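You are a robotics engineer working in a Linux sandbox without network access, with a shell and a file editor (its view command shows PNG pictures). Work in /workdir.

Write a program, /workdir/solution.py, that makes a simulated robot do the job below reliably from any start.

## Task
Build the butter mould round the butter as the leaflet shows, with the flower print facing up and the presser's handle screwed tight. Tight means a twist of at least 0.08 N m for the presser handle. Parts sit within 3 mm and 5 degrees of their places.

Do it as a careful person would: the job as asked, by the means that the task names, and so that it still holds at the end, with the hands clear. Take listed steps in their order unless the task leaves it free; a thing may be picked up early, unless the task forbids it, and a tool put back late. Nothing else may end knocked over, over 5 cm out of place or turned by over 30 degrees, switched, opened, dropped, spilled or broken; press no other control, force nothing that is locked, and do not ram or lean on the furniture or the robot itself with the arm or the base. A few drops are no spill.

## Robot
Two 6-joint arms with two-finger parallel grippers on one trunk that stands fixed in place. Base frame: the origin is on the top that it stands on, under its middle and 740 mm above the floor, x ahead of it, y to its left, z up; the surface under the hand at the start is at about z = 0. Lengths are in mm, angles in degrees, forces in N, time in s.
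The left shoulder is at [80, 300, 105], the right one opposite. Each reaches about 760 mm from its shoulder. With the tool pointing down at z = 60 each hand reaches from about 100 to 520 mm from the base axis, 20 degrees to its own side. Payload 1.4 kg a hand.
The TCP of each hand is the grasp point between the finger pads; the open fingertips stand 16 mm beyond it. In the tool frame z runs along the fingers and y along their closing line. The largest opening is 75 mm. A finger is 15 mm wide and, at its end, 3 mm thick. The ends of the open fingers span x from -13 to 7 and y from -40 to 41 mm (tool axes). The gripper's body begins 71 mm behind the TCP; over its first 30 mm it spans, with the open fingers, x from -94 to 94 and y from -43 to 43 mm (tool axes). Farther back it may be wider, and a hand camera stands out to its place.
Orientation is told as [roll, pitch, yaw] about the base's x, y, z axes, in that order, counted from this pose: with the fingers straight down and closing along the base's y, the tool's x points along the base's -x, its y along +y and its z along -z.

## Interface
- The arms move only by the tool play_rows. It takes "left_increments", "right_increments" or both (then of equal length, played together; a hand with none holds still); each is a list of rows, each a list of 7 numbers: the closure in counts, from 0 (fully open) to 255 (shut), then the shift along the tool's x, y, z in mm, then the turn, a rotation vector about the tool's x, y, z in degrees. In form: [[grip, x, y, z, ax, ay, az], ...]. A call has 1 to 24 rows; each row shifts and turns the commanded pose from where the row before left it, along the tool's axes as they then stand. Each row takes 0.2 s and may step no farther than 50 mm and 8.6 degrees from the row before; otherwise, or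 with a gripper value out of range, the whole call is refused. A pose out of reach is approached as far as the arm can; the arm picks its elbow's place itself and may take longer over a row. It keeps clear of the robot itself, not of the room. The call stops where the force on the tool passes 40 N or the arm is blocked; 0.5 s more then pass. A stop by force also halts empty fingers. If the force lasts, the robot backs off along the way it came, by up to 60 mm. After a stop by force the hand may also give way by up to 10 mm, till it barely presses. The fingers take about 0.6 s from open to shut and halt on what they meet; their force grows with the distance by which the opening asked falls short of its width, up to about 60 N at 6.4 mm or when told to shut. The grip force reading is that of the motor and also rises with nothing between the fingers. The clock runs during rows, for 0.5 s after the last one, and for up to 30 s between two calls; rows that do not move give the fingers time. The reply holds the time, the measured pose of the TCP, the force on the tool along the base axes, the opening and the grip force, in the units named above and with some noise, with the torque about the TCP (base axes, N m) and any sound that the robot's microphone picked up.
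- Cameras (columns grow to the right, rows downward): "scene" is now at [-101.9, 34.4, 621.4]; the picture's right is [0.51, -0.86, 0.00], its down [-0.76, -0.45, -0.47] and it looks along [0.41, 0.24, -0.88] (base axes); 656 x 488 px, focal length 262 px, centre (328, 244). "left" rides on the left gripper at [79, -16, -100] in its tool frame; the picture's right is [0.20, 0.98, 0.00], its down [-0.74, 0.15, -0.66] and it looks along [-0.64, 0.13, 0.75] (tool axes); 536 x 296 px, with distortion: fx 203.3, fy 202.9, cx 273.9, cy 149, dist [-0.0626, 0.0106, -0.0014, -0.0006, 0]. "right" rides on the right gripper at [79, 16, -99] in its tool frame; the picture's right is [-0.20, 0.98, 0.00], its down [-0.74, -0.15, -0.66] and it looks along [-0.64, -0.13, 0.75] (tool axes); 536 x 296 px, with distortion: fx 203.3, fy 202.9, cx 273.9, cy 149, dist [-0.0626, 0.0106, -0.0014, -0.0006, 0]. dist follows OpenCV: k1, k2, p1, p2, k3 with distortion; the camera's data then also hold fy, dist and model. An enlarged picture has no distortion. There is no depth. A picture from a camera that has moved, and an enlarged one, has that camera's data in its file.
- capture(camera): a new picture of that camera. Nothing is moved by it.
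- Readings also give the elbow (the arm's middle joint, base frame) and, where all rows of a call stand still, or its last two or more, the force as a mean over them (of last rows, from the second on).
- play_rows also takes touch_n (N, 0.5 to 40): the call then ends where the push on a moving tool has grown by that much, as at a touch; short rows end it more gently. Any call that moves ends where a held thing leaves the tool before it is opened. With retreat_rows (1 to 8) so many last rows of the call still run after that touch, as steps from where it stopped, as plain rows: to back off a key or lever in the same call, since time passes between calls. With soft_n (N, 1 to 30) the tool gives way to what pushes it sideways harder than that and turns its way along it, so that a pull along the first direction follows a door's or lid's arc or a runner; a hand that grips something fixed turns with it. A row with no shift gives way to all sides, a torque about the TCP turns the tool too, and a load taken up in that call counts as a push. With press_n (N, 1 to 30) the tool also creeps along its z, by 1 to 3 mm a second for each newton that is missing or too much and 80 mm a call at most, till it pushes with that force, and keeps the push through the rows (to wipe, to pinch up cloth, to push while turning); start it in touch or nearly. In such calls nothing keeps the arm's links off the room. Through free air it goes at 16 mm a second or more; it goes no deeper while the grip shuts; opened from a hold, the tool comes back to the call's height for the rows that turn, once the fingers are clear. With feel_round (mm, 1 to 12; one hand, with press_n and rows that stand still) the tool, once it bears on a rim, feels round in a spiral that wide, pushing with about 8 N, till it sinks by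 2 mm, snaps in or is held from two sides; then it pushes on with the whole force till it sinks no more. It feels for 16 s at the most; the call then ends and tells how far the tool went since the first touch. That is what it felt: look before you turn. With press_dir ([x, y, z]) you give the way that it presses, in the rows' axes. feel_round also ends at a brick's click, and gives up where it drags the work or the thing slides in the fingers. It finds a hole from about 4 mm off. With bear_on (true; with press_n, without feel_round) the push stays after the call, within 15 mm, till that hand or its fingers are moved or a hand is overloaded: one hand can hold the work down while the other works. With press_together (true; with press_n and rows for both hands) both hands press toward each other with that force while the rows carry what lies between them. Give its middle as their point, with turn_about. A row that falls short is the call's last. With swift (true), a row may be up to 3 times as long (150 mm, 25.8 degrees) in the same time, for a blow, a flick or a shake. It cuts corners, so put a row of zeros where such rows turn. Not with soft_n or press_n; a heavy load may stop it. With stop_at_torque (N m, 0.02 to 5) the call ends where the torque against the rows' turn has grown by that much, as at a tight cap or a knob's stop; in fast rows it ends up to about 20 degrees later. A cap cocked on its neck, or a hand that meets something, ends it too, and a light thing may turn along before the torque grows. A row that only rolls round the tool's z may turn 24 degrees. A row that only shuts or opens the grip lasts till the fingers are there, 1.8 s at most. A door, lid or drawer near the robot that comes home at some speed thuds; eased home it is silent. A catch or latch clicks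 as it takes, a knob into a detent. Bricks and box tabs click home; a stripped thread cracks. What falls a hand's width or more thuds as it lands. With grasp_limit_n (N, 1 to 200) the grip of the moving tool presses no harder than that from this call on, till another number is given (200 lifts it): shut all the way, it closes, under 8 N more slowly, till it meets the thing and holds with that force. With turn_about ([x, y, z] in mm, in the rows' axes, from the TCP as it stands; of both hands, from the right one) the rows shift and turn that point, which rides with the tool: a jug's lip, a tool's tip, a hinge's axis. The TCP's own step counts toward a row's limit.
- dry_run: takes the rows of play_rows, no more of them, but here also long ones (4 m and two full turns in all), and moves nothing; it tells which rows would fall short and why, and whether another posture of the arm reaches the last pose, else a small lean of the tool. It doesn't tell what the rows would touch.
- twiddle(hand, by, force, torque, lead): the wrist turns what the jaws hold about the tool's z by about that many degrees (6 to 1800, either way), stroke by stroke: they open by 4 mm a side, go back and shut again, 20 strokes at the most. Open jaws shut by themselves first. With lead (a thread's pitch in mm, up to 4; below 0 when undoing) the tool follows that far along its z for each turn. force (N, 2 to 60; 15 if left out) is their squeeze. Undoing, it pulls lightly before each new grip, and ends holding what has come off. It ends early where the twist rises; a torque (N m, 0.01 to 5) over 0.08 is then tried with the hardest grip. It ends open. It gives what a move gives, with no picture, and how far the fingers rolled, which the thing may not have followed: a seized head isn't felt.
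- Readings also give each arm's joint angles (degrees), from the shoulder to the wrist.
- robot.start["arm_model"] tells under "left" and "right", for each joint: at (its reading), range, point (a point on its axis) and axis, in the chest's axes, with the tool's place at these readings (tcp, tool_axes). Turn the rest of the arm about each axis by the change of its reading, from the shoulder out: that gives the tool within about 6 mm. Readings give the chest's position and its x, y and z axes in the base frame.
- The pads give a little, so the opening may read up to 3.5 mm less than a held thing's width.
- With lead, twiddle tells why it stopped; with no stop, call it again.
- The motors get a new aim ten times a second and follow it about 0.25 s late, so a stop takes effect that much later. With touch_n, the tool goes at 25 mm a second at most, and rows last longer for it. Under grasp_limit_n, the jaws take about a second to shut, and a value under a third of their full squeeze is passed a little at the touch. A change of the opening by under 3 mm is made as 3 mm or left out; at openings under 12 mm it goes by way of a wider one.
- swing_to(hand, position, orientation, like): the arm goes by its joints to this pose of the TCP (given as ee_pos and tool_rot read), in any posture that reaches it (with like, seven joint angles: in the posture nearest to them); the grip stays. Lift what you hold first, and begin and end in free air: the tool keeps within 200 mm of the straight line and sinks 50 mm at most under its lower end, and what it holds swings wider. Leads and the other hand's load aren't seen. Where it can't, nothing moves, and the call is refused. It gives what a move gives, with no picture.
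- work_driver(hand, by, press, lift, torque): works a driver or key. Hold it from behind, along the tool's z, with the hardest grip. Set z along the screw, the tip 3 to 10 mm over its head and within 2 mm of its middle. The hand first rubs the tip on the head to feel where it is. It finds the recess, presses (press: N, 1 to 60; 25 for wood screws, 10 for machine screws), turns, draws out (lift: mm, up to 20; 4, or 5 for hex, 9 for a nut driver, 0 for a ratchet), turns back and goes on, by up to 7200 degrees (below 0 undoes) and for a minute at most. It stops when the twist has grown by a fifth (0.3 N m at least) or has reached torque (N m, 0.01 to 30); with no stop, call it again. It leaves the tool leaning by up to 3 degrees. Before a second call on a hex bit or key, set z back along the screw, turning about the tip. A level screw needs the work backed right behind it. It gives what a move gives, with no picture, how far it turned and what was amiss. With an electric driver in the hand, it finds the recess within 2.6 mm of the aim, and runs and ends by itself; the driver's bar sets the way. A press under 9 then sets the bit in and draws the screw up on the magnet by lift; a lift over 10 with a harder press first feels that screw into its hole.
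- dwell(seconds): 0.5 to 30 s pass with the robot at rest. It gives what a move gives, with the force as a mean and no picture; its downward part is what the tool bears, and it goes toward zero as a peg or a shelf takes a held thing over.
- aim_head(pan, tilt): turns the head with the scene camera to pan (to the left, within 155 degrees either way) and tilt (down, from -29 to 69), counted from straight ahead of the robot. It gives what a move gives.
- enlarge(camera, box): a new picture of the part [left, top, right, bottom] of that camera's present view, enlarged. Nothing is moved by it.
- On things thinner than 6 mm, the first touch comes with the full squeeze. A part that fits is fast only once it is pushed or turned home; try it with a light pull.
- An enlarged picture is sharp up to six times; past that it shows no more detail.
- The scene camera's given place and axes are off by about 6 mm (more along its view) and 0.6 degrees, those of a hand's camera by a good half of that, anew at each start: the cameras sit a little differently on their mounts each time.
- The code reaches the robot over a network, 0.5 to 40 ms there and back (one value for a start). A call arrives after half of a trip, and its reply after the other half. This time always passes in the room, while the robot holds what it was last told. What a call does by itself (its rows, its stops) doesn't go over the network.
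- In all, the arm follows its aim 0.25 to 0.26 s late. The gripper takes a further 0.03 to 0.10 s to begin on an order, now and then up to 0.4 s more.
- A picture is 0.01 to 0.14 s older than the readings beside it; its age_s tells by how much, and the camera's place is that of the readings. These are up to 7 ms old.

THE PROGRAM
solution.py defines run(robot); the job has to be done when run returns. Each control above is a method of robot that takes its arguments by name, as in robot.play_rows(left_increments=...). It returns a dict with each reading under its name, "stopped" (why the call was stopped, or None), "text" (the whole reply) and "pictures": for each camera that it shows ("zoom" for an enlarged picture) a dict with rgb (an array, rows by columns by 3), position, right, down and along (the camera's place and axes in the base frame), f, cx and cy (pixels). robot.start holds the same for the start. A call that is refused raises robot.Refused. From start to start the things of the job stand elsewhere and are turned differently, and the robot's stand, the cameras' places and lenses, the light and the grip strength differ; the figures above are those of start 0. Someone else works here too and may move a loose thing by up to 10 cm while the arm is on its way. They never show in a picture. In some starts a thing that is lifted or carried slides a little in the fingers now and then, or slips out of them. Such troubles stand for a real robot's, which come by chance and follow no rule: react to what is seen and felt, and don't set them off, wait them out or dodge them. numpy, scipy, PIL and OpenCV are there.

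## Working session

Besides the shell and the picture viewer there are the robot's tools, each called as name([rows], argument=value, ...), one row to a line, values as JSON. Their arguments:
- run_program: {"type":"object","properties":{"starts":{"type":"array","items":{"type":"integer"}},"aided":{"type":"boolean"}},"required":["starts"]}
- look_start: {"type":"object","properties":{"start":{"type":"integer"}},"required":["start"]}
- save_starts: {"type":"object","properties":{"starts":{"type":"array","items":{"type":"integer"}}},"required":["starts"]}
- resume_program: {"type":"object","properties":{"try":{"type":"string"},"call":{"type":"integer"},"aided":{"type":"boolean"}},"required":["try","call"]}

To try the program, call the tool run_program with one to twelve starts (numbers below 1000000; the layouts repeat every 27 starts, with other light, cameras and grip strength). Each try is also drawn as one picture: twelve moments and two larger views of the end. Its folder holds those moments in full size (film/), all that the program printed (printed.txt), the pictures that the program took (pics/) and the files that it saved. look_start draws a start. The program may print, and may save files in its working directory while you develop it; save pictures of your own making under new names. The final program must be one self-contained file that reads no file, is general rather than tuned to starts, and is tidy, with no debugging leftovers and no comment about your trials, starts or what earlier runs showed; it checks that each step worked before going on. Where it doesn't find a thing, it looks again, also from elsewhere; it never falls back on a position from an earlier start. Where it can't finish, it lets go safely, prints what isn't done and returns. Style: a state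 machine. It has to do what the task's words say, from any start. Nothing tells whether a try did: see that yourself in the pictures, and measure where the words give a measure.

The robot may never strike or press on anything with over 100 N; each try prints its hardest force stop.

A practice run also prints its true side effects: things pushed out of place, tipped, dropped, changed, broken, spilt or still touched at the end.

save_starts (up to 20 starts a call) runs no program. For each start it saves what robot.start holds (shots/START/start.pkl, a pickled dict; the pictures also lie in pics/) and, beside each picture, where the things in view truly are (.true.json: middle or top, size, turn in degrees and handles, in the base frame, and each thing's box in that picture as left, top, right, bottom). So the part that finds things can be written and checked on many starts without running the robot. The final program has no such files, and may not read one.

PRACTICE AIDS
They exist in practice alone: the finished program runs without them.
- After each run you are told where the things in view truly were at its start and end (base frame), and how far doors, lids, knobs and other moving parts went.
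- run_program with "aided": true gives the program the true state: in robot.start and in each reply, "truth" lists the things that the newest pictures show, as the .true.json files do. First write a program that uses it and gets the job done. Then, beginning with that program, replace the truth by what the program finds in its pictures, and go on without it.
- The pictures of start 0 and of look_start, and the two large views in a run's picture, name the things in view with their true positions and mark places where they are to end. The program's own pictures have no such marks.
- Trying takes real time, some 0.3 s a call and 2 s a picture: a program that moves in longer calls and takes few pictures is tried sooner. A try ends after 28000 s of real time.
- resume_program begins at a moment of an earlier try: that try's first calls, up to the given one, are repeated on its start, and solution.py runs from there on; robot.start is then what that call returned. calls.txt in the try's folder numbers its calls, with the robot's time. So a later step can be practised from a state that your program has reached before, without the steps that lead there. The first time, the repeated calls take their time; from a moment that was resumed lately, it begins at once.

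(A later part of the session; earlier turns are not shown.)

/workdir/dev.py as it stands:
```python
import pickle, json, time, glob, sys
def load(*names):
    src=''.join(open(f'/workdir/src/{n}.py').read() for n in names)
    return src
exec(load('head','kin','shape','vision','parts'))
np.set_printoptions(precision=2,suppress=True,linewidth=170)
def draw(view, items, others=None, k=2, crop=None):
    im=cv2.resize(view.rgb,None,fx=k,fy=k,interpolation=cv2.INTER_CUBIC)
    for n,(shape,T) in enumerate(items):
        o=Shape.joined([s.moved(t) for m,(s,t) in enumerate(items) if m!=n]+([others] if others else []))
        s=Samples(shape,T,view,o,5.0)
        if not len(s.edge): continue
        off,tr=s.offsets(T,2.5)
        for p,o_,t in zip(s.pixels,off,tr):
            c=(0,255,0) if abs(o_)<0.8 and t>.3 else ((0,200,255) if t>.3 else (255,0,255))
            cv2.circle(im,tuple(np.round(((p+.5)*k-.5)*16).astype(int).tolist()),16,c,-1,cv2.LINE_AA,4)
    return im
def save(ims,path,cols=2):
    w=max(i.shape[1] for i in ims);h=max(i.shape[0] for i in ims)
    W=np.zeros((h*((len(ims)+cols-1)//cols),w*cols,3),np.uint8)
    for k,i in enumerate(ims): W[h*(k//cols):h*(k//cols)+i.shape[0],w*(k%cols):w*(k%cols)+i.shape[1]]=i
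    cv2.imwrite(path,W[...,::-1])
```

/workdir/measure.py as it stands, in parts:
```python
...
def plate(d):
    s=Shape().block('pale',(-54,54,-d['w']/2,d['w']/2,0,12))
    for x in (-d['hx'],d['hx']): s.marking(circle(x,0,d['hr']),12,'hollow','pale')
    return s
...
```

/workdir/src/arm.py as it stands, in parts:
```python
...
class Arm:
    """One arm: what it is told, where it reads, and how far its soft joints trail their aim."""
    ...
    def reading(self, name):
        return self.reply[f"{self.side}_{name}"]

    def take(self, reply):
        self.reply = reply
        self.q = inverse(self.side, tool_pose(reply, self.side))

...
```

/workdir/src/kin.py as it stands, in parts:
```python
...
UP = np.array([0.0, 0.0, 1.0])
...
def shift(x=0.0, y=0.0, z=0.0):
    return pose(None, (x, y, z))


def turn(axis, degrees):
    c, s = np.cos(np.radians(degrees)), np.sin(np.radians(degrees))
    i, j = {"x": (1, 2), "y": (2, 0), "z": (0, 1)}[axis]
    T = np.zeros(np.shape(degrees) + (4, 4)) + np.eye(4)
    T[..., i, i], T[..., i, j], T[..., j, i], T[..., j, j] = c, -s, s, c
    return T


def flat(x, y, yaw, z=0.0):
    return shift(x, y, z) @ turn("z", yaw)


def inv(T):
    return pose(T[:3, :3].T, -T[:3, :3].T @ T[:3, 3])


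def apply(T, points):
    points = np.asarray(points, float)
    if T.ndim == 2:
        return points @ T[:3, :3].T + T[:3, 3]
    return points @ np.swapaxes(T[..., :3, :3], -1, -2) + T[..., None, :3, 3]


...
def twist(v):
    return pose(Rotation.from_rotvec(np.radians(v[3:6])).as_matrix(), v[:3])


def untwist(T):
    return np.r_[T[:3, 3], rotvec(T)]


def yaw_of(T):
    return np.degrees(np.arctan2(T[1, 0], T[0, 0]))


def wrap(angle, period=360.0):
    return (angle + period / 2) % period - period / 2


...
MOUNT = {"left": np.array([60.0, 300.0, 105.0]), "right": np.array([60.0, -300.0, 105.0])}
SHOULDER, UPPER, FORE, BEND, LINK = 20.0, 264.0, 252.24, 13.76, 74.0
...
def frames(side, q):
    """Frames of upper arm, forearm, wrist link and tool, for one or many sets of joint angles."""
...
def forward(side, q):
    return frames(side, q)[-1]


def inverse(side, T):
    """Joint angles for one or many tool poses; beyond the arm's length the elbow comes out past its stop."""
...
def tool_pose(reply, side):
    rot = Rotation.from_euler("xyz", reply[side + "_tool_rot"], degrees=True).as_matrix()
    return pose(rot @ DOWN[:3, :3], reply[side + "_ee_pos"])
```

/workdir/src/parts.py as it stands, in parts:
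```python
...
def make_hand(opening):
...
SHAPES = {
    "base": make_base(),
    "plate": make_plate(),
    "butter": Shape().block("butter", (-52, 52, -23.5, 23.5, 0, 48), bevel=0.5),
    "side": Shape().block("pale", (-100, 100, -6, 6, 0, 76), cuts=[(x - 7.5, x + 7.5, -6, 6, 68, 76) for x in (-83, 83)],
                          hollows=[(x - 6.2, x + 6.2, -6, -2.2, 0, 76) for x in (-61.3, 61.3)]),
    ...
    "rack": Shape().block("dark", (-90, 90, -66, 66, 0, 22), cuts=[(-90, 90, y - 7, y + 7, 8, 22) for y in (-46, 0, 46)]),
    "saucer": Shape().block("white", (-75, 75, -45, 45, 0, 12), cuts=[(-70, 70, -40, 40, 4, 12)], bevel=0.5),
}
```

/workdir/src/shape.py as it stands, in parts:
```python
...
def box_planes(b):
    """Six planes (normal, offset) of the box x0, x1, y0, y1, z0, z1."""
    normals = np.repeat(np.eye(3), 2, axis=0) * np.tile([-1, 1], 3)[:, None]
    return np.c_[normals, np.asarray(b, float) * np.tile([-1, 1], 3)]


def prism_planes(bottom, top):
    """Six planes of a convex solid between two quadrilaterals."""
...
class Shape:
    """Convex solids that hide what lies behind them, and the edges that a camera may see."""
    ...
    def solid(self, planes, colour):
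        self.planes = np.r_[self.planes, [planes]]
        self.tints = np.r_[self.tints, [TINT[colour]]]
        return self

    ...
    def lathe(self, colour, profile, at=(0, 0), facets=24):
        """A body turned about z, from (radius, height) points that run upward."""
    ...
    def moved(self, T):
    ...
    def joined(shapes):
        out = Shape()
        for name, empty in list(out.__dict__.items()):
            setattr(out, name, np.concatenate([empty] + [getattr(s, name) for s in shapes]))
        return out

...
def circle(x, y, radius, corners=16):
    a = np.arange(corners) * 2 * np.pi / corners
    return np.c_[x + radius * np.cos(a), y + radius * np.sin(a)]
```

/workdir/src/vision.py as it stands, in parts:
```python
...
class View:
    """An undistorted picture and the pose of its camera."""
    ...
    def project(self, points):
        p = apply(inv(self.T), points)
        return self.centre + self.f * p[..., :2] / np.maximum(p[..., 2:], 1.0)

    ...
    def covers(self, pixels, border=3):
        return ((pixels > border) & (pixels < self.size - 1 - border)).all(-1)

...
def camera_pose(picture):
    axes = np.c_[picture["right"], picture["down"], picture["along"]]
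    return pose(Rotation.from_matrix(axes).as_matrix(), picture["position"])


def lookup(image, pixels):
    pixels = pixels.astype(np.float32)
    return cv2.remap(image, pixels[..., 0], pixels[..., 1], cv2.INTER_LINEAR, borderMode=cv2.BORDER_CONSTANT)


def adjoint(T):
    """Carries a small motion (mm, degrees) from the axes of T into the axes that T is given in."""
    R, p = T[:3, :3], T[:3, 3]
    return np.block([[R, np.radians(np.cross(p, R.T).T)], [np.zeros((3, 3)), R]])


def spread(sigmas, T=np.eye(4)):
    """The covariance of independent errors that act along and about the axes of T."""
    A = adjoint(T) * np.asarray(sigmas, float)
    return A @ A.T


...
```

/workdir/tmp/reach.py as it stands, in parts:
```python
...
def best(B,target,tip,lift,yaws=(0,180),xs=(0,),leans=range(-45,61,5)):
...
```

View /workdir/tmp/a.png

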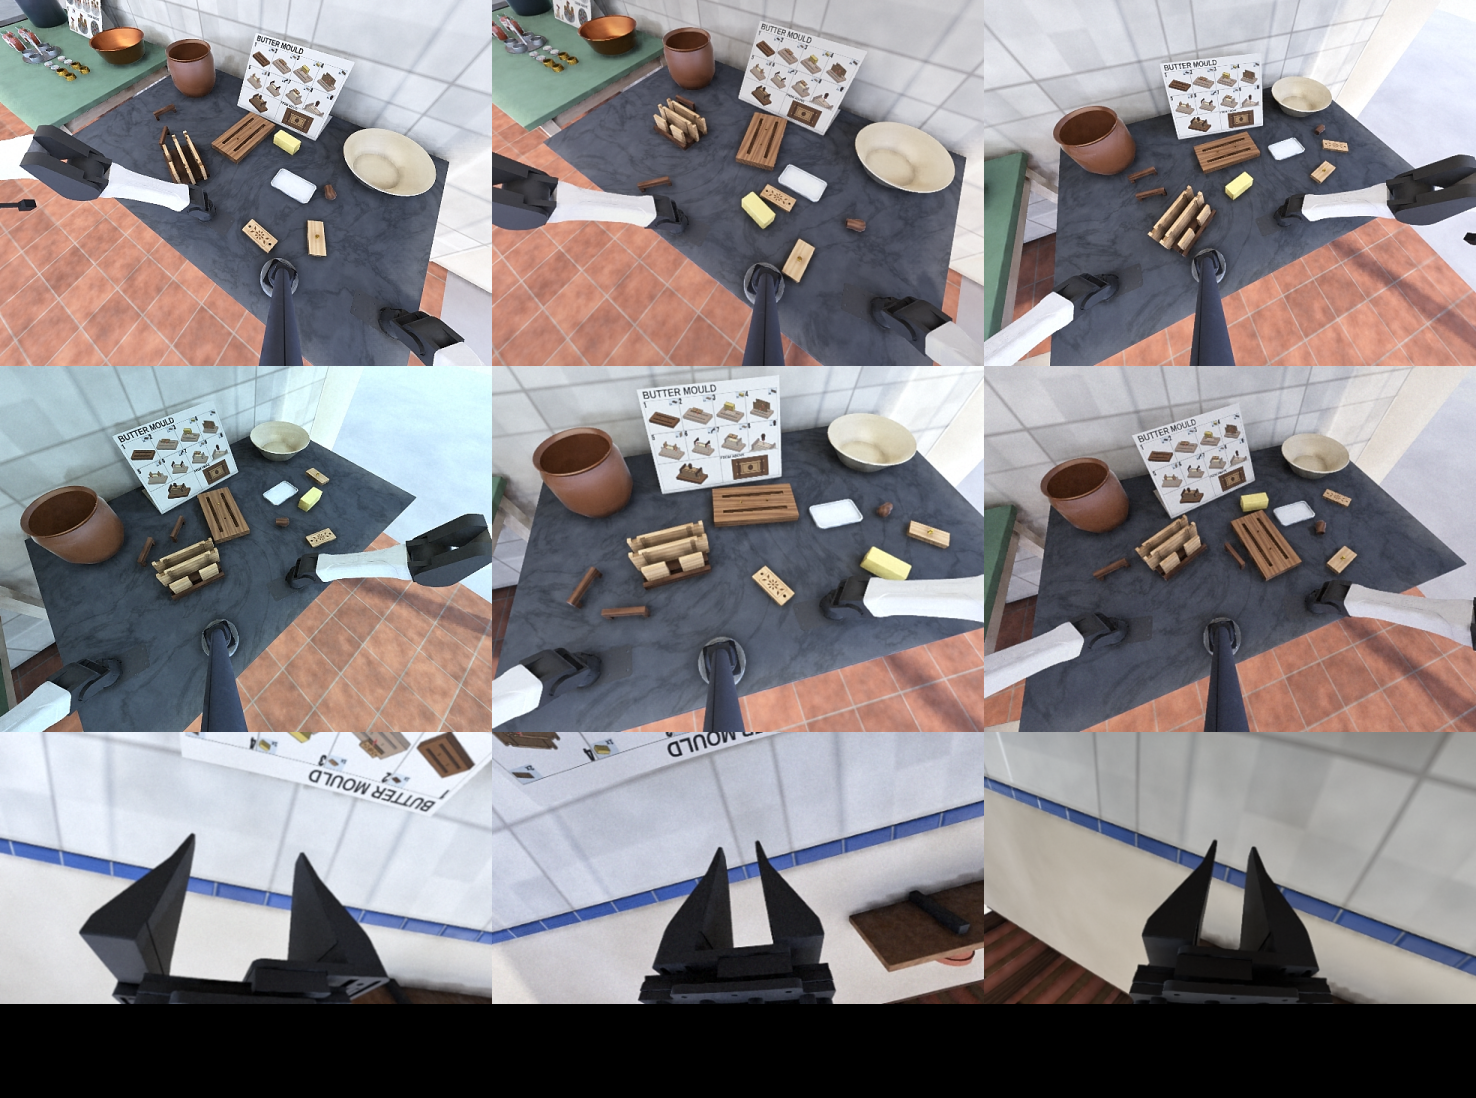

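```bash
cd /workdir
cat > src/find.py <<'E'


# ---------------------------------------------------------------- spotting things by their colour

def grid(xs, ys, zs):
    return np.stack(np.meshgrid(xs, ys, zs, indexing="ij"), -1).reshape(-1, 3).astype(float)


def colour_maps(view):
    """How much each pixel looks like each material, judged against the colour of the table."""
    logs = np.log(cv2.GaussianBlur(view.rgb.astype(np.float32), (0, 0), 0.7) + 8)
    pixels = view.project(grid(np.arange(50, 560, 10), np.arange(-600, 600, 10), [0]))
    seen = lookup(logs, pixels[view.covers(pixels)][None])[0] if view.covers(pixels).sum() > 50 else logs[::8, ::8].reshape(-1, 3)
    plain = seen.mean(1) + 2 * (seen[:, 0] - seen[:, 2])
    logs -= np.median(seen[plain <= np.percentile(plain, 70)], 0)
    bright, red = logs.mean(2), logs[..., 0] - logs[..., 2]
    green = logs[..., 1] - (logs[..., 0] + logs[..., 2]) / 2

    def over(value, limit, width):
        return np.clip(0.5 + (value - limit) / width, 0, 1)

    warm, light = over(red, 0.25, 0.2), over(bright, 0.5, 0.3)
    yellow = warm * over(green, 0.12, 0.06) * over(bright, 0.3, 0.3)
    return {"table": (1 - warm) * (1 - light), "wood": warm * (1 - yellow), "yellow": yellow,
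            "pale": warm * over(bright, 0.4, 0.3) * (1 - yellow), "dark": warm * (1 - light),
            "white": (1 - warm) * light, "light": over(bright, 0.35, 0.3), "clay": warm * (1 - over(green, 0.0, 0.08))}


Outline = namedtuple("Outline", "colour inside foot top normals yaws step")


def boxy(colour, x, y, z, step, inside=None):
    """Points within a box of these half widths and height, and points just clear of its lower and upper rim."""
    u, v = np.linspace(-0.85, 0.85, 6), np.linspace(-0.7, 0.7, 3)
    normals = np.array([(0, s, 0) for s in (-1, 1) for _ in u] + [(s, 0, 0) for s in (-1, 1) for _ in v], float)
    rim = np.r_[grid(u * x, [-y], [0]), grid(u * x, [y], [0]), grid([-x, x], v * y, [0])] + normals * (4 + step / 2)
    if inside is None:
        inside = grid(u * x, v * y, [0.1 * z, 0.9 * z])
    return Outline(colour, inside, rim, rim + z * UP, normals, np.arange(0, 180, min(np.degrees(step / x), 15)), step)


def potty(colour, foot, top, z):
    ring = np.c_[circle(0, 0, 1), np.zeros(16)]
    inside = np.r_[ring * 0.9 * foot, ring * 0.9 * top + z * UP, ring * 0.45 * (foot + top) + z / 2 * UP]
    return Outline(colour, inside, ring * (foot + 15), ring * (top + 15) + z * UP, ring, [0], 10)


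def sheet():
    face = grid(np.linspace(-195, 195, 9), [0], [8, 20, 120, 240])
    face[:, 1] = 96 - 0.51 * face[:, 2]
    rim = np.r_[grid(np.linspace(-195, 195, 9), [110], [0]), grid([-228, 228], [94, 85], [8])]
    return Outline("white", face, rim, rim, 0 * rim, np.arange(45, 136, 3), 12)


OUTLINES = {
    "leaflet": sheet(), "crock": potty("clay", 80, 100, 193), "bowl": potty("light", 80, 150, 85),
    "base": boxy("wood", 130, 70, 25, 12), "rack": boxy("wood", 97, 58, 80, 12),
    "butter": boxy("yellow", 52, 23.5, 48, 7), "saucer": boxy("white", 75, 45, 10, 9),
    "plate": boxy("pale", 54, 25, 12, 7), "presser": boxy("pale", 54, 25, 15, 7),
    "side": boxy("wood", 100, 6, 76, 8), "end": boxy("wood", 29, 6, 68, 6),
    "yoke": boxy("dark", 51, 7, 42, 5, np.r_[grid(np.linspace(-45, 45, 8), [0], [27, 38]), grid([-45, 45], [0], [6, 16])]),
    "handle": boxy("dark", 24, 16, 32, 5, grid([-18, -6, 6, 18], [-9, 0, 9], [17])),
}


def spot(kind, view, maps, hidden, most, around=None, reach=0.0):
    """The likeliest places of a thing on the table, with scores; pixels that known things cover count for little."""
    o = OUTLINES[kind]
    own, free = maps[o.colour] * (1 - hidden), np.maximum(maps["table"], 0.8 * hidden)
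    if kind == "crock":
        free = 1 - own
    own = np.maximum(own, 0.35 * hidden)
    places = grid(np.arange(-40, 780, o.step), np.arange(-900, 900, o.step), [0])
    if around is not None:
        places = places[np.linalg.norm(places[:, :2] - around[:2], axis=1) < reach]
    pixels = view.project(places + o.inside[:, 2].mean() * UP)
    places = places[view.covers(pixels) & (cv2.blur(own, (7, 7))[tuple(np.clip(pixels, 0, view.size - 1).astype(int).T[::-1])] > 0.4)]
    if not len(places):
        return []

    def scores(places, yaw):
        R = turn("z", yaw)[:3, :3]
        facing = (view.T[:3, 3] - places) @ (o.normals @ R.T).T > (o.foot * o.normals).sum(1)
        rim = places[:, None] + np.where(facing[..., None], o.foot @ R.T, o.top @ R.T)
        within = lookup(own, view.project(places[:, None] + o.inside @ R.T)).mean(1)
        return within * within * lookup(free, view.project(rim)).mean(1)

    table = np.array([np.concatenate([scores(part, yaw) for part in np.array_split(places, len(places) // 8000 + 1)])
                      for yaw in o.yaws])
    found = []
    while len(found) < most and table.max() > 0.12:
        k, i = np.unravel_index(table.argmax(), table.shape)
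        found.append((float(table[k, i]), flat(*places[i, :2], o.yaws[k])))
        table[:, np.linalg.norm(places - places[i], axis=1) < 3 * o.step] = 0
    return found


def cover(view, corners, grow=1):
    """A mask of the pixels within the hulls of these sets of points."""
    mask = np.zeros(view.rgb.shape[:2], np.float32)
    for points in corners:
        if (apply(inv(view.T), points)[:, 2] > 5).all():
            hull = cv2.convexHull(np.clip(view.project(points), -3000, 3000).round().astype(np.int32))
            cv2.fillConvexPoly(mask, hull, 1.0)
    return cv2.dilate(mask, np.ones((2 * grow + 1,) * 2, np.uint8))
E
cat > tmp/f1.py <<'E'
exec(open('dev.py').read()); exec(load('find'))
KIND={'butter mould base':'base','flower print plate':'plate','chilled butter block':'butter','grooved side board':'side','end board':'end','clamping yoke':'yoke','presser plate':'presser','presser handle':'handle','milk setting bowl':'bowl','butter saucer':'saucer','leaflet':'leaflet','board rack':'rack','cream crock':'crock'}
res={}
t0=time.time()
for i in range(27):
    if glob.glob(f'runs/008_start{i}'): v=View(pickle.load(open(f'runs/008_start{i}/shots.pkl','rb'))['wide']['pictures']['scene'])
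    else: v=View(pickle.load(open(f'shots/{i}/start.pkl','rb'))['pictures']['scene'])
    t=json.load(open(f'shots/{i}/pics/000_scene.true.json'))['things']
    maps=colour_maps(v); done=[]
    for k in ('leaflet','crock','bowl','base','rack','butter','saucer','plate','presser','yoke','handle'):
        c=spot(k,v,maps,cover(v,done),5)
        tr=[x for x in t if KIND[x['name']]==k]
        for x in tr:
            d=[np.linalg.norm(T[:2,3]-x['centre'][:2]) for s,T in c]
            j=int(np.argmin(d)) if d else -1
            res.setdefault(k,[]).append(f"{i}:#{j},{c[j][0]:.2f},{d[j]:.0f}mm" if d else f"{i}:none")
        if k in('leaflet','crock','bowl'): Ts=[c[0][1]] if c and c[0][0]>.25 else []
        else: Ts=[flat(*x['centre'][:2],x['yaw']+(90 if k=='yoke' else 0)) for x in tr]
        o=OUTLINES[k]
        if k not in('plate',): done+=[apply(T,np.r_[o.inside,o.foot-o.normals*4,o.top-o.normals*4]) for T in Ts]
for k,r in res.items(): print(k,' '.join(r))
print(time.time()-t0)
E
python3 tmp/f1.py
```

```text
leaflet 0:#0,0.47,12mm 1:#0,0.58,2mm 3:#0,0.42,19mm 4:#0,0.47,4mm 5:#0,0.49,19mm 6:#2,0.38,80mm 7:#0,0.57,13mm 9:#0,0.69,17mm 10:#4,0.34,101mm 11:#4,0.36,61mm 13:#0,0.56,17mm 14:#0,0.62,6mm 15:#0,0.62,9mm 16:#0,0.60,8mm 18:#0,0.64,24mm 19:#0,0.62,9mm 20:#0,0.37,14mm 21:#1,0.40,15mm 22:#0,0.58,14mm 24:#0,0.61,3mm 25:#0,0.53,13mm 26:#2,0.30,113mm
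bowl 0:#0,0.63,2mm 1:#0,0.34,6mm 2:#4,0.21,187mm 3:#4,0.20,134mm 4:#3,0.20,110mm 5:#2,0.33,322mm 6:#0,0.52,4mm 7:#0,0.35,241mm 8:#0,0.62,4mm 11:#0,0.38,181mm 12:#1,0.29,18mm 14:#0,0.31,3mm 15:#2,0.23,123mm 16:#2,0.24,16mm 17:#0,0.64,14mm 18:#1,0.35,250mm 19:#2,0.23,283mm 20:#3,0.32,186mm 21:#4,0.24,370mm 22:#0,0.36,7mm 23:#0,0.46,4mm 25:#2,0.31,102mm 26:#0,0.51,10mm
base 0:#0,0.95,19mm 1:#0,0.89,3mm 2:#0,0.99,11mm 3:#0,0.89,11mm 4:#0,0.89,9mm 5:#1,0.65,9mm 6:#0,0.78,1mm 7:#0,0.86,5mm 8:#0,0.94,16mm 9:#0,0.98,4mm 10:#0,0.98,11mm 11:#0,0.98,2mm 12:#0,0.90,4mm 13:#0,0.89,11mm 14:#0,0.86,5mm 15:#0,0.86,9mm 16:#0,1.00,3mm 17:#0,1.00,3mm 18:#0,0.91,13mm 19:#0,0.96,5mm 20:#0,0.89,17mm 21:#0,0.81,15mm 22:#0,0.87,14mm 23:#0,0.87,9mm 24:#0,0.77,7mm 25:#0,0.76,13mm 26:#0,0.75,13mm
rack 0:#0,0.86,7mm 1:#0,0.89,6mm 2:#0,0.76,15mm 3:#0,0.88,10mm 4:#0,1.00,4mm 5:#0,0.90,17mm 6:#4,0.36,387mm 7:#0,0.87,4mm 8:#0,0.79,18mm 9:#0,0.93,7mm 10:#0,0.93,8mm 11:#0,0.92,6mm 12:#0,0.97,13mm 13:#0,0.87,7mm 14:#0,0.84,4mm 15:#1,0.65,17mm 16:#0,0.96,11mm 17:#0,0.91,9mm 18:#0,0.95,16mm 19:#0,0.95,12mm 20:#0,0.90,9mm 21:#0,0.68,13mm 22:#0,0.82,11mm 23:#0,0.76,5mm 24:#0,0.89,1mm 25:#0,0.74,6mm 26:#3,0.40,17mm
butter 0:#0,0.99,10mm 1:#0,0.49,4mm 2:#0,0.63,9mm 3:#0,0.97,4mm 4:#0,0.88,9mm 5:#0,0.63,5mm 6:#0,0.97,6mm 7:#0,0.83,1mm 8:#0,0.84,10mm 9:#0,0.91,9mm 10:#1,0.19,44mm 11:#0,0.65,8mm 12:#0,0.79,5mm 13:#0,0.78,1mm 14:#0,0.76,4mm 15:#1,0.22,19mm 16:#0,0.50,7mm 17:#0,0.97,6mm 18:#4,0.35,10mm 19:#0,0.86,6mm 20:#0,0.87,4mm 21:none 22:#0,0.81,2mm 23:#0,0.72,10mm 24:#0,0.68,6mm 25:#1,0.59,14mm 26:#4,0.32,10mm
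saucer 0:#0,0.99,7mm 1:#0,0.82,610mm 2:#0,0.84,665mm 3:#0,1.00,14mm 4:#0,1.00,16mm 5:#0,0.98,7mm 6:#0,1.00,10mm 7:#3,0.62,16mm 8:#0,0.99,3mm 9:#0,1.00,14mm 10:#0,0.63,49mm 11:#2,0.59,112mm 12:#0,1.00,2mm 13:#0,0.99,15mm 14:#0,0.99,5mm 15:#3,0.53,10mm 16:#1,0.63,393mm 17:#0,1.00,1mm 18:#4,0.59,135mm 19:#0,1.00,4mm 20:#3,0.54,15mm 21:#0,1.00,17mm 22:#0,1.00,6mm 23:#1,0.73,10mm 24:#0,1.00,11mm 25:#2,0.48,882mm 26:#1,0.47,407mm
plate 0:#1,0.89,11mm 1:#3,0.39,2mm 2:#0,0.93,11mm 3:#0,0.79,9mm 4:#0,0.91,4mm 5:#0,0.81,3mm 6:#0,0.84,7mm 8:#1,0.71,7mm 9:#0,0.77,11mm 10:#0,0.94,9mm 11:#1,0.66,7mm 12:#1,0.90,4mm 13:#0,0.91,8mm 14:#0,0.91,3mm 15:#0,0.55,9mm 16:#1,0.83,4mm 17:#1,0.82,8mm 18:#0,0.96,5mm 19:#0,0.86,2mm 20:#0,0.79,9mm 21:#0,0.85,12mm 22:#1,0.80,2mm 23:#0,0.76,9mm 24:#0,0.77,11mm 25:#2,0.37,267mm 26:#0,0.87,11mm
presser 0:#0,0.99,8mm 1:#0,0.93,7mm 2:#4,0.52,279mm 3:#1,0.53,243mm 4:#1,0.64,7mm 5:#4,0.35,261mm 6:#1,0.84,10mm 7:#0,0.89,6mm 8:#0,0.79,8mm 9:#2,0.57,8mm 10:#1,0.73,11mm 11:#0,0.71,3mm 12:#0,0.91,8mm 13:#1,0.58,4mm 14:#1,0.65,12mm 15:#2,0.44,350mm 16:#0,0.94,3mm 17:#1,0.71,9mm 18:#1,0.76,7mm 19:#1,0.57,1mm 20:#1,0.66,1mm 21:#2,0.49,257mm 22:#0,0.89,2mm 23:#1,0.76,5mm 24:#1,0.70,11mm 25:#2,0.39,18mm 26:#1,0.81,10mm
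yoke 0:#3,0.49,13mm 0:#1,0.63,148mm 1:#0,0.98,10mm 1:#2,0.70,9mm 2:#4,0.55,12mm 2:#4,0.55,111mm 3:#1,0.87,4mm 4:#1,0.96,4mm 4:#0,1.00,6mm 5:#3,0.78,7mm 5:#0,1.00,14mm 6:#0,0.99,6mm 6:#4,0.67,3mm 7:#0,1.00,4mm 7:#1,1.00,2mm 8:#0,1.00,9mm 8:#1,0.62,17mm 9:#1,1.00,3mm 9:#0,1.00,4mm 10:#2,0.82,17mm 10:#1,0.98,13mm 11:#0,1.00,4mm 11:#1,1.00,9mm 12:#0,0.83,7mm 12:#0,0.83,100mm 13:#1,0.99,5mm 13:#0,1.00,4mm 14:#0,1.00,4mm 14:#1,1.00,2mm 15:#1,0.90,8mm 15:#0,1.00,11mm 16:#1,0.78,272mm 16:#0,0.99,15mm 17:#1,1.00,7mm 17:#0,1.00,1mm 18:#2,0.73,4mm 18:#0,1.00,14mm 19:#0,1.00,1mm 19:#1,0.66,232mm 20:#2,0.82,20mm 20:#3,0.80,12mm 21:#0,0.79,22mm 21:#1,0.61,135mm 22:#4,0.75,9mm 22:#2,0.82,3mm 23:#2,0.73,257mm 23:#3,0.71,8mm 24:#0,1.00,4mm 24:#1,0.99,5mm 25:#1,0.99,14mm 25:#0,1.00,8mm 26:#0,1.00,13mm 26:#4,0.64,13mm
handle 0:#0,1.00,8mm 1:#0,1.00,9mm 2:#1,0.81,14mm 3:#4,0.63,11mm 4:#0,1.00,8mm 5:#0,1.00,2mm 6:#0,1.00,4mm 7:#1,0.67,6mm 8:#0,1.00,2mm 9:#1,0.73,5mm 10:#1,0.87,9mm 11:#0,0.76,1mm 12:#2,0.82,9mm 13:#0,1.00,2mm 14:#0,0.99,3mm 15:#2,0.79,858mm 16:#0,0.98,6mm 17:#0,1.00,7mm 18:#1,0.79,8mm 19:#0,1.00,6mm 20:#4,0.52,15mm 21:#0,1.00,17mm 22:#0,0.96,5mm 23:#3,0.53,5mm 24:#0,1.00,2mm 25:#3,0.64,1056mm 26:#0,1.00,11mm
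crock 2:#0,0.66,33mm 3:#0,0.12,25mm 4:#1,0.16,4mm 5:none 7:#2,0.35,17mm 9:#0,0.83,4mm 10:#0,0.81,9mm 11:#0,0.50,11mm 12:#4,0.41,20mm 13:#0,0.72,14mm 14:#0,0.81,13mm 15:#3,0.13,12mm 18:#0,0.43,25mm 19:#0,0.14,706mm 20:#3,0.38,14mm 21:#1,0.15,23mm 22:#0,0.84,9mm 24:#0,0.72,9mm 25:#0,0.71,9mm
20.155540466308594
```

```bash
cd /workdir; python3 - <<'E'
import pickle,numpy as np
S=pickle.load(open('runs/008_start0/shots.pkl','rb'))
for p in (S['wide']['pictures']['scene'],S[0,0],S[2,1]): print({k:(np.round(v,4).tolist() if k!='rgb' and not isinstance(v,str) else np.shape(v)) for k,v in p.items()})
print(S['left75']['text'][:900])
E
cat > src/world.py <<'E'


# ---------------------------------------------------------------- what is known of arms, cameras and things

Sighting = namedtuple("Sighting", "support amount move surprise H before after")
UNSHARP = spread([0.12, 0.12, 0.12, 0.08, 0.08, 0.08])
SLACK = np.array([1.2, 1.2, 1.2, 0.3, 0.3, 0.3])


def kind_of(name):
    return name.split()[0]


class World:
    """A tree of poses, each in its parent's axes, that one Kalman filter estimates together."""

    def __init__(self, arms, start):
        self.arms, self.value, self.parent, self.slot = arms, {}, {}, {}
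        self.cov = np.zeros((0, 0))
        self.seen_at = {side: arm.q for side, arm in arms.items()}
        self.put("head", np.eye(4), spread(np.zeros(6)))
        self.put("scene camera", np.eye(4), spread([4, 4, 8, 0.45, 0.45, 0.45]), "head")
        for side in arms:
            lens = inv(tool_pose(start, side)) @ camera_pose(start["pictures"][side])
            self.put(side + " stand", np.eye(4), spread([1.5, 1.5, 1.5, 0.2, 0.2, 0.1], pose(None, MOUNT[side])))
            self.put(side + " joints", np.zeros(6), spread([1.5, 1.5, 1.5, 2, 2, 2]), side + " stand")
            self.put(side, np.eye(4), spread(SLACK), side + " joints")
            self.put(side + " camera", lens, spread([2, 2, 2, 0.3, 0.3, 0.3]), side)

    def put(self, name, value, cov, parent=None):
        if name not in self.slot:
            self.slot[name] = slice(len(self.cov), len(self.cov) + 6)
            self.cov = np.pad(self.cov, (0, 6))
        at = self.slot[name]
        self.cov[at], self.cov[:, at] = 0, 0
        self.cov[at, at], self.value[name], self.parent[name] = cov, value, parent

    def loosen(self, name, cov):
        self.cov[self.slot[name], self.slot[name]] += cov

    def forget(self, name):
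        for child in self.children(name):
            self.forget(child)
        self.value.pop(name, None)

    def children(self, name):
        return [n for n in self.value if self.parent[n] == name]

    def things(self):
        return [n for n in self.value if kind_of(n) in BULK]

    def drift(self, side):
        """The part of an arm's error that its joint offsets miss changes as the arm moves."""
        travel = np.linalg.norm(self.arms[side].q - self.seen_at[side])
        if travel > 0.15:
            kept, at = np.exp(-travel / 90 - 0.02), self.slot[side]
            self.value[side] = twist(untwist(self.value[side]) * kept)
            self.cov[at] *= kept
            self.cov[:, at] *= kept
            self.loosen(side, spread(SLACK) * (1 - kept ** 2))
            self.seen_at[side] = self.arms[side].q

    def local(self, name):
        if name.endswith("joints"):
            return forward(kind_of(name), self.arms[kind_of(name)].q + self.value[name])
        if name in self.arms:
            self.drift(name)
        return self.value[name]

    def pose(self, name):
        return np.eye(4) if name is None else self.pose(self.parent[name]) @ self.local(name)

    def leverage(self, name):
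        """How a small change of each estimate moves this frame, in its own axes."""
        if name is None:
            return np.zeros((6, len(self.cov)))
        back, own = inv(self.local(name)), np.eye(6)
        if name.endswith("joints"):
            side = kind_of(name)
            own = np.array([untwist(back @ T) * 100 for T in forward(side, self.arms[side].q + self.value[name] + own / 100)]).T
        H = adjoint(back) @ self.leverage(self.parent[name])
        H[:, self.slot[name]] += own
        return H

    def joints_for(self, side, T):
        """The joint readings at which the tool truly has this pose, or these."""
        return inverse(side, inv(self.value[side + " stand"]) @ T @ inv(self.local(side))) - self.value[side + " joints"]

    def shape(self, name, whole=False):
        if name in self.arms:
            return make_hand(self.arms[name].reading("opening"))
        riders = [self.shape(n, True).moved(self.value[n]) for n in self.children(name) if whole]
        return Shape.joined([SHAPES[kind_of(name)], *riders])

    def surroundings(self, view, leaving):
        """All that may hide a thing in this view or lie behind it."""
        names = [n for n in [*self.things(), *self.arms] if n not in leaving]
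        shapes = [self.shape(n).moved(self.pose(n)) for n in names]
        if view.camera == "scene camera":
            shapes += [limbs(side, arm.q) for side, arm in self.arms.items()]
        return Shape.joined(shapes)

    def sight(self, view, name, tries=3, whole=False):
        """Fit a thing to a picture, without believing it yet."""
        view.T, T = self.pose(view.camera), self.pose(name)
        H = self.leverage(name) - adjoint(inv(T) @ view.T) @ self.leverage(view.camera)
        before = H @ self.cov @ H.T + UNSHARP
        others = self.surroundings(view, [name, *(self.children(name) if whole else [])])
        found = fit(self.shape(name, whole), T, before, [view], others, tries)
        move = untwist(inv(T) @ found.T)
        return Sighting(found.support, found.amount, move, move @ np.linalg.solve(before, move), H, before, found.cov)

    def believe(self, s):
        gain = np.linalg.solve(s.before, s.H @ self.cov).T
        self.cov -= gain @ (s.before - s.after) @ gain.T
        self.cov = (self.cov + self.cov.T) / 2
        change = gain @ s.move
        for name, value in self.value.items():
            step = change[self.slot[name]]
            self.value[name] = value + step if name.endswith("joints") else value @ twist(step)


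def limbs(side, q):
    upper, fore, link, tool = frames(side, q)
    bars = [(upper, (-50, 50, -50, 50, -110, UPPER + 45)), (fore, (-75, 40, -45, 45, 0, FORE + 35)),
            (link, (-45, 45, -45, 45, -30, LINK + 35)), (tool, (-80, 0, -40, 40, -260, -85))]
    return Shape.joined([Shape().solid(box_planes(box), "hand").moved(T) for T, box in bars])
E
python3 - <<'E'
s=open('/workdir/src/parts.py').read()
s=s.replace('''cuts=[(-70, 70, -40, 40, 4, 12)], bevel=0.5),
}''','''cuts=[(-70, 70, -40, 40, 4, 12)], bevel=0.5),
    "crock": Shape().lathe("dark", [(80, 0), (110, 110), (100, 193)]),
    "bowl": Shape().lathe("white", [(80, 0), (150, 85)]),
    "leaflet": Shape().solid(prism_planes(*([[-210, y, z], [210, y, z], [210, -96, z], [-210, -96, z]]
                                            for y, z in ((96, 0), (-39, 265)))), "white"),
}
# Half length, half width, height and the radius by which the outline is rounded out.
BULK = {"base": (130, 70, 25, 0), "plate": (54, 25, 12, 0), "butter": (52, 23.5, 48, 0), "side": (100, 6, 76, 0),
        "end": (29, 5.7, 68, 0), "yoke": (51, 7, 42, 0), "presser": (54, 25, 15, 0), "handle": (0, 0, 51, 18),
        "rack": (90, 66, 22, 0), "saucer": (75, 45, 12, 0), "crock": (0, 0, 200, 120), "bowl": (0, 0, 90, 160),
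        "leaflet": (215, 100, 265, 0)}
IN_RACK = {"side 1": flat(0, 46, 0, 8), "side 2": flat(0, 0, 0, 8), "end 1": flat(-47, -46, 0, 8), "end 2": flat(47, -46, 0, 8)}
LYING = shift(z=17) @ turn("y", 82) @ shift(z=-25.5)


def corners(kind):
    """Points whose hull is the thing."""
    if kind in ("crock", "bowl", "handle"):
        return SHAPES[kind].edges[:, 0]
    if kind == "leaflet":
        return np.r_[grid([-210, 210], [96], [0]), grid([-210, 210], [-39], [265])]
    x, y, z, _ = BULK[kind]
    return grid([-x, x], [-y, y], [0, z])''')
open('/workdir/src/parts.py','w').write(s)
E
cat > src/eyes.py <<'E'


# ---------------------------------------------------------------- looking

LOOSE = ["leaflet", "crock", "bowl", "base", "rack", "butter", "saucer", "plate", "presser", "yoke 1", "yoke 2", "handle"]
SCENERY = {"leaflet": 0.3, "crock": 0.3, "bowl": 0.25, "saucer": 0.6}


class Eyes:
    """Takes pictures and brings the world up to date with them."""

    def __init__(self, robot, world):
        self.robot, self.world = robot, world
        self.lens = {camera: View(picture) for camera, picture in robot.start["pictures"].items()}
        self.table = None

    def snap(self, camera, at=None, span=None):
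        """A picture; given a place, one enlarged to show about that many mm round it."""
        if at is None:
            reply = self.robot.capture(camera=camera)
        else:
            lens = self.lens[camera]
            lens.T = self.world.pose(camera + " camera")
            depth = max((at - lens.T[:3, 3]) @ lens.T[:3, 2], 50.0)
            half = lens.size / 2 * np.clip(span * lens.f / depth / lens.size[1], 1 / 6, 0.9)
            middle = np.clip(lens.project(at), half, lens.size - half)
            reply = self.robot.enlarge(camera=camera, box=np.r_[middle - half, middle + half].round().tolist())
        view = View(reply["pictures"][camera if at is None else "zoom"])
        for arm in self.world.arms.values():
            arm.take(reply)
        if camera == "scene":
            self.world.value["head"] = view.T
        view.camera = camera + " camera"
        view.T = self.world.pose(view.camera)
        return view

    def middle(self, name):
        return apply(self.world.pose(name), [0, 0, BULK[kind_of(name)][2] / 2])

    def note(self, view, name, tries=0, whole=False, least=0.45):
        """Believe a thing's fit if it is good and about where it was expected."""
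        s = self.world.sight(view, name, tries, whole)
        good = s.support > least and s.amount > 8 and s.surprise < 30
        if good:
            self.world.believe(s)
        return good

    def stand(self, name, T, doubt=(8, 8, 7)):
        """Suppose a thing at rest on the table."""
        kind, (x, y, yaw) = kind_of(name), doubt
        rest = {"handle": LYING, "butter": shift(z=2)}.get(kind, np.eye(4))
        height, lean = {"handle": (0.7, 2.0), "butter": (2.0, 0.3)}.get(kind, (0.2, 0.1))
        self.world.put(name, T @ rest, spread([x, y, height, lean, lean, yaw], inv(rest)))

    def holed(self, view, name):
        """Whether a plate shows the dark pin holes of the print plate."""
        def brightness(points):
            return lookup(view.colour, view.project(apply(self.world.pose(name), points))[None])[0, :, 0]
        z = BULK[name][2]
        holes = [np.median(brightness(np.c_[circle(x, 0, 2, 6), np.full(6, z)])) for x in (-42, 42)]
        return min(holes) < 0.68 * np.median(brightness(grid([-48, -42, 42, 48], [-12, 12], [z])))

    def identify(self, view, name, T):
        """Try a thing at a place that its colour suggests; keep it there if its edges bear that out."""
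        kind, world = kind_of(name), self.world
        kept = world.value.copy(), world.parent.copy(), world.cov.copy()
        trials = []
        for yaw in {"rack": (0, 180), "handle": range(0, 360, 45)}.get(kind, (0,)):
            self.stand(name, T @ turn("z", yaw), (5, 5, 15) if kind == "handle" else (8, 8, 7))
            s = world.sight(view, name, 1 if kind == "handle" else 3, True)
            trials.append((s.support * np.sqrt(s.amount), yaw, s))
        _, yaw, s = max(trials, key=lambda trial: trial[0])
        self.stand(name, T @ turn("z", yaw), (5, 5, 15) if kind == "handle" else (8, 8, 7))
        size = np.sum(BULK[kind]) * view.f / np.linalg.norm(self.middle(name) - view.T[:3, 3])
        good = s.support > 0.45 and s.amount > 0.2 * size and s.surprise < 40
        if good:
            world.believe(s)
            view.T = world.pose(view.camera)
            good = kind not in ("plate", "presser") or self.holed(view, name) == (kind == "plate")
        trace("identify", name, T[:2, 3], s.support, s.amount / size, s.surprise, good)
        if not good:
            world.value, world.parent = kept[:2]
            world.cov = np.pad(kept[2], (0, len(world.cov) - len(kept[2])))
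        return good

    def search(self, view, name, around=None, reach=0.0):
        """Find a thing anywhere on the table in this view, or within reach of a place."""
        kind, world = kind_of(name), self.world
        leaving = [name, *world.children(name)]
        known = [apply(world.pose(n), corners(kind_of(n))) for n in world.things()
                 if n not in leaving and (kind_of(n), kind) != ("saucer", "butter")]
        if not hasattr(view, "maps"):
            view.maps = colour_maps(view)
        for score, T in spot(kind, view, view.maps, cover(view, known), 4, around, reach):
            if kind in SCENERY:
                trace("scenery", name, score, T[:2, 3], yaw_of(T))
                if score > SCENERY[kind]:
                    self.stand(name, T)
                return score > SCENERY[kind]
            close = self.snap("scene", T[:3, 3] + 20 * UP, 2.2 * BULK[kind][0] + 90) if view.camera == "scene camera" else view
            if score > 0.3 and self.identify(close, name, T):
                return True
        return False

    def survey(self):
        """Look over the table with the head for all that is not known yet."""
        world = self.world
        view = self.snap("scene")
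        for name in LOOSE:
            if name in world.value:
                continue
            if name == "rack":
                for board, T in IN_RACK.items():
                    world.put(board, T, spread([2, 0.6, 0.2, 1, 0.1, 0.3]), "rack")
            if not self.search(view, name):
                world.forget(name)
        self.table = view
E
cat > tmp/s1.py <<'E'
exec(open('dev.py').read()); exec(load('find','arm','world','eyes'))
KIND={'butter mould base':'base','flower print plate':'plate','chilled butter block':'butter','grooved side board':'side','end board':'end','clamping yoke':'yoke','presser plate':'presser','presser handle':'handle','milk setting bowl':'bowl','butter saucer':'saucer','leaflet':'leaflet','board rack':'rack','cream crock':'crock'}
def trace(*a):
    if len(sys.argv)>1: print('   ',*[round(x,2) if isinstance(x,float) else x for x in a])
class Fake:
    def __init__(s,n):
        s.S=pickle.load(open(f'runs/008_start{n}/shots.pkl','rb')); s.start=pickle.load(open(f'shots/{n}/start.pkl','rb')); s.r=s.S['wide']
    def capture(s,camera): return s.r
    def enlarge(s,camera,box):
        w=s.r['pictures']['scene']; k=656/(box[2]-box[0]); out=np.zeros((488,656,3),np.uint8)
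        z=dict(w,f=w['f']*k,cx=(w['cx']-box[0])*k,cy=(w['cy']-box[1])*k)
        for i in range(3):
            for j in range(3):
                t=s.S[i,j]; a=z['f']/t['f']
                M=np.array([[a,0,z['cx']-.5-a*(t['cx']-.5)],[0,a,z['cy']-.5-a*(t['cy']-.5)]])
                m=cv2.warpAffine(np.ones((488,656),np.uint8),M,(656,488),flags=cv2.INTER_NEAREST); m=cv2.dilate(m,np.ones((3,3),np.uint8))>0
                out[m]=cv2.warpAffine(t['rgb'],M,(656,488),flags=cv2.INTER_CUBIC,borderMode=cv2.BORDER_REPLICATE)[m]
        z['rgb']=out; return dict(s.r,pictures={'zoom':z})
if __name__=='__main__':
  for n in [int(a) for a in sys.argv[1:]] or (0,8,9,13,14,17,22,24):
    t0=time.time(); r=Fake(n); arms={s:Arm(r,s) for s in MOUNT}; w=World(arms,r.start); e=Eyes(r,w); e.survey()
    out=[]
    for x in json.load(open(f'shots/{n}/pics/000_scene.true.json'))['things']:
        k=KIND[x['name']]; c=[(np.linalg.norm(e.middle(m)[:2]-x['centre'][:2]),m) for m in w.things() if kind_of(m)==k]
        if k in('side','end'): continue
        if not c: out.append(k+':MISSING'); continue
        d,m=min(c); T=w.pose(m)@(inv(LYING) if k=='handle' else np.eye(4))
        out.append(f"{k}:{d:.0f}/{wrap(yaw_of(T)-x['yaw']-(90 if k=='yoke' else 0),360 if k in('rack','handle') else 180):.0f}")
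    print(n,' '.join(out),f'{time.time()-t0:.0f}s')
    pickle.dump((w.value,w.parent),open(f'tmp/survey{n}.pkl','wb'))
E
python3 tmp/s1.py; python3 tmp/s1.py 8 13
```

```text
{'position': [-98.2, 36.6, 625.8], 'right': [0.5104, -0.8599, 0.0], 'down': [-0.7303, -0.4335, -0.528], 'along': [0.454, 0.2695, -0.8493], 'f': 262.2, 'cx': 328.0, 'cy': 244.0, 'age_s': 0.126, 'rgb': (488, 656, 3)}
{'position': [-98.2, 36.6, 625.8], 'right': [0.5104, -0.8599, 0.0], 'down': [-0.7303, -0.4335, -0.528], 'along': [0.454, 0.2695, -0.8493], 'f': 786.5, 'cx': 983.8, 'cy': 731.9, 'age_s': 0.123, 'rgb': (488, 656, 3)}
{'position': [-98.2, 36.6, 625.8], 'right': [0.5104, -0.8599, 0.0], 'down': [-0.7303, -0.4335, -0.528], 'along': [0.454, 0.2695, -0.8492], 'f': 786.5, 'cx': 328.0, 'cy': -243.9, 'age_s': 0.136, 'rgb': (488, 656, 3)}
takenTraceback (most recent call last):
  File "/workdir/tmp/s1.py", line 21, in <module>
    t0=time.time(); r=Fake(n); arms={s:Arm(r,s) for s in MOUNT}; w=World(arms,r.start); e=Eyes(r,w); e.survey()
                                                                                                     ~~~~~~~~^^
  File "<string>", line 430, in survey
  File "<string>", line 352, in snap
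  File "<string>", line 125, in take
  File "<string>", line 116, in tool_pose
KeyError: 'left_tool_rot'
Traceback (most recent call last):
  File "/workdir/tmp/s1.py", line 21, in <module>
    t0=time.time(); r=Fake(n); arms={s:Arm(r,s) for s in MOUNT}; w=World(arms,r.start); e=Eyes(r,w); e.survey()
                                                                                                     ~~~~~~~~^^
  File "<string>", line 430, in survey
  File "<string>", line 352, in snap
  File "<string>", line 125, in take
  File "<string>", line 116, in tool_pose
KeyError: 'left_tool_rot'
```

```bash
cd /workdir; python3 - <<'E'
import pickle,numpy as np
S=pickle.load(open('runs/008_start0/shots.pkl','rb'))
print(S['wide'].keys(), S['left75'].keys()); print({k:v for k,v in S['left75']['pictures']['left'].items() if k!='rgb'})
E
tail -22 runs/008_start0/calls.txt | cut -c1-150
```

```text
dict_keys(['stopped', 'text', 'taken', 'truth', 'pictures']) dict_keys(['stopped', 'text', 'taken', 'truth', 'pictures'])
{'position': array([397.6, 222.8, 320.8]), 'right': array([ 0.124 ,  0.9724, -0.1977]), 'down': array([-0.4804,  0.2331,  0.8455]), 'along': array([ 0.8682, -0.0099,  0.496 ]), 'f': 203.3, 'cx': 273.9, 'cy': 149.0, 'fy': 202.9, 'dist': array([-0.0626,  0.0106, -0.0014, -0.0006,  0.    ]), 'model': 'radial', 'age_s': 0.105}
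7 11.7 s play_rows
8 14.6 s play_rows
9 18.0 s play_rows
10 18.7 s play_rows
11 18.7 s capture
12 19.9 s play_rows
13 19.9 s capture
14 21.0 s play_rows
15 26.3 s play_rows
16 29.3 s play_rows
17 29.3 s capture
18 30.4 s aim_head
19 30.4 s capture
20 30.4 s enlarge
21 30.4 s enlarge
22 30.4 s enlarge
23 30.5 s enlarge
24 30.5 s enlarge
25 30.5 s enlarge
26 30.5 s enlarge
27 30.6 s enlarge
28 30.6 s enlarge
```

```bash
cd /workdir; python3 - <<'E'
s=open('/workdir/src/eyes.py').read()
s=s.replace('''        for arm in self.world.arms.values():
            arm.take(reply)
        if camera == "scene":
            self.world.value["head"] = view.T
''','''        if camera == "scene":
            self.world.value["head"] = view.T
        else:
            self.world.arms[camera].q = inverse(camera, view.T @ inv(self.mount[camera]))
''').replace('''        self.table = None
''','''        self.mount = {side: world.value[side + " camera"] for side in world.arms}
        self.table = None
''')
open('/workdir/src/eyes.py','w').write(s)
s=open('/workdir/tmp/s1.py').read()
s=s.replace("e=Eyes(r,w); e.survey()","e=Eyes(r,w)\n    arms['left'].q=np.array([135.,45,35,60,0,0]);arms['right'].q=np.array([-135.,45,35,60,0,0]); e.survey()")
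open('/workdir/tmp/s1.py','w').write(s)
E
python3 tmp/s1.py; python3 tmp/s1.py 8 13
```

```text
0 base:9/-1 plate:7/-0 butter:MISSING yoke:11/-0 yoke:10/-1 presser:7/0 handle:7/-90 bowl:2/-86 saucer:7/3 leaflet:12/1 rack:9/-0 6s
8 base:5/0 plate:6/0 butter:5/-0 yoke:7/-0 yoke:9/-0 presser:6/-0 handle:6/-90 bowl:4/-78 rack:8/-0 saucer:3/-2 5s
9 base:4/-0 plate:10/-0 butter:4/-1 yoke:5/-0 yoke:4/0 presser:8/-1 handle:11/-90 saucer:14/-4 leaflet:17/2 crock:4/87 rack:4/-1 4s
13 base:6/-1 plate:3/0 butter:1/0 yoke:5/-0 yoke:4/0 presser:3/0 handle:3/-90 crock:14/76 saucer:15/-1 rack:5/0 leaflet:17/-3 4s
14 base:2/-0 plate:2/1 butter:2/-0 yoke:3/1 yoke:3/-0 presser:3/0 handle:MISSING saucer:5/-1 crock:13/-90 rack:3/0 leaflet:6/2 bowl:3/-90 7s
17 base:5/0 plate:6/-0 butter:3/0 yoke:6/-1 yoke:6/0 presser:5/0 handle:7/-90 bowl:14/-76 saucer:1/-0 rack:7/-0 5s
22 base:7/0 plate:7/-0 butter:MISSING yoke:7/0 yoke:7/-0 presser:7/0 handle:8/-90 rack:7/0 saucer:6/-1 bowl:7/-90 crock:9/-90 leaflet:14/-2 5s
24 base:6/0 plate:2/-0 butter:5/-1 yoke:5/-0 yoke:411/-87 presser:4/-0 handle:MISSING rack:5/0 crock:9/78 saucer:11/1 leaflet:3/-5 8s
    scenery leaflet 0.46 [740. 144.] 78.0
    scenery crock 0.78 [730. 620.] 0.0
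    scenery bowl 0.62 [ 550. -290.] 0.0
    identify base [488. 168.] 0.87 1.11 0.87 True
    identify rack [404. 492.] 0.7 2.18 6.21 True
    identify butter [184.  80.] 0.71 0.48 9.38 True
    scenery saucer 0.99 [356. -18.] 75.63
    identify plate [ 93. -74.] 0.62 0.8 0.69 False
    identify plate [261.  38.] 0.85 0.76 0.39 True
    identify presser [ 93. -74.] 0.82 0.77 0.27 True
    identify yoke 1 [145. 430.] 0.6 0.26 0.4 True
    identify yoke 2 [550. 550.] 0.51 0.51 0.64 True
    identify handle [ 265. -205.] 0.56 0.41 1.74 True
8 base:5/0 plate:6/0 butter:5/-0 yoke:7/-0 yoke:9/-0 presser:6/-0 handle:6/-90 bowl:4/-78 rack:8/-0 saucer:3/-2 5s
    scenery leaflet 0.56 [ 716. -156.] 102.0
    scenery crock 0.72 [520. 270.] 0.0
    scenery bowl 0.3 [ 740. -640.] 0.0
    identify base [ 452. -192.] 0.84 1.08 1.14 True
    identify rack [248.   0.] 0.75 2.02 1.82 True
    identify butter [ 338. -557.] 0.56 0.51 0.77 True
    scenery saucer 0.99 [ 455. -486.] 103.13
    identify plate [ 170. -487.] 0.93 0.48 0.53 True
    identify presser [ 464. -697.] 0.84 0.75 0.1 True
    identify yoke 1 [440.  -5.] 0.49 0.54 0.29 True
    identify yoke 2 [390. 125.] 0.48 0.6 0.21 True
    identify handle [ 290. -390.] 0.61 0.33 0.17 True
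13 base:6/-1 plate:3/0 butter:1/0 yoke:5/-0 yoke:4/0 presser:3/0 handle:3/-90 crock:14/76 saucer:15/-1 rack:5/0 leaflet:17/-3 5s
```

```bash
cd /workdir; cat > tmp/s2.py <<'E'
__name__='x'
exec(open('tmp/s1.py').read())
ims=[]
def trace(*a): 
    if a[0]=='identify' and a[1] in want: print(n,*[round(x,2) if isinstance(x,float) else x for x in a])
old=Eyes.identify
def ident(self,view,name,T):
    sight=World.sight; best=[]
    def sp(w,v,nm,tries=3,whole=False):
        s=sight(w,v,nm,tries,whole); best.append((s.support*s.amount**.5,w.pose(nm)@twist(s.move))); return s
    World.sight=sp; g=old(self,view,name,T); World.sight=sight
    if name in want:
        want.remove(name); Tb=max(best,key=lambda b:b[0])[1]
        im=draw(view,[(SHAPES[kind_of(name)],Tb)],k=1); c=np.clip(view.project(Tb[:3,3]+[0,0,15]).astype(int),160,[496,328])
        ims.append(im[c[1]-160:c[1]+160,c[0]-160:c[0]+160])
    return g
Eyes.identify=ident
for n,want in ((0,['butter','yoke 1']),(22,['butter']),(14,['handle']),(24,['handle','yoke 1','yoke 2']),(13,['handle'])):
    r=Fake(n); arms={s:Arm(r,s) for s in MOUNT}; w=World(arms,r.start); e=Eyes(r,w)
    arms['left'].q=np.array([135.,45,35,60,0,0]);arms['right'].q=np.array([-135.,45,35,60,0,0]); e.survey()
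save(ims,'tmp/a.png',4)
E
python3 tmp/s2.py
```

```text
0 identify butter [478. 185.] 0.43 0.52 0.36 False
0 identify yoke 1 [370. 755.] 0.53 0.7 0.6 True
22 identify butter [ 303. -452.] 0.39 0.56 5.91 False
14 identify handle [ 315. -590.] 0.44 0.31 0.13 False
24 identify yoke 1 [255. -75.] 0.5 0.49 0.05 True
24 identify yoke 2 [260. 340.] 0.4 0.71 1.93 False
24 identify handle [ 335. -420.] 0.4 0.36 0.13 False
13 identify handle [ 290. -390.] 0.61 0.33 0.17 True
```

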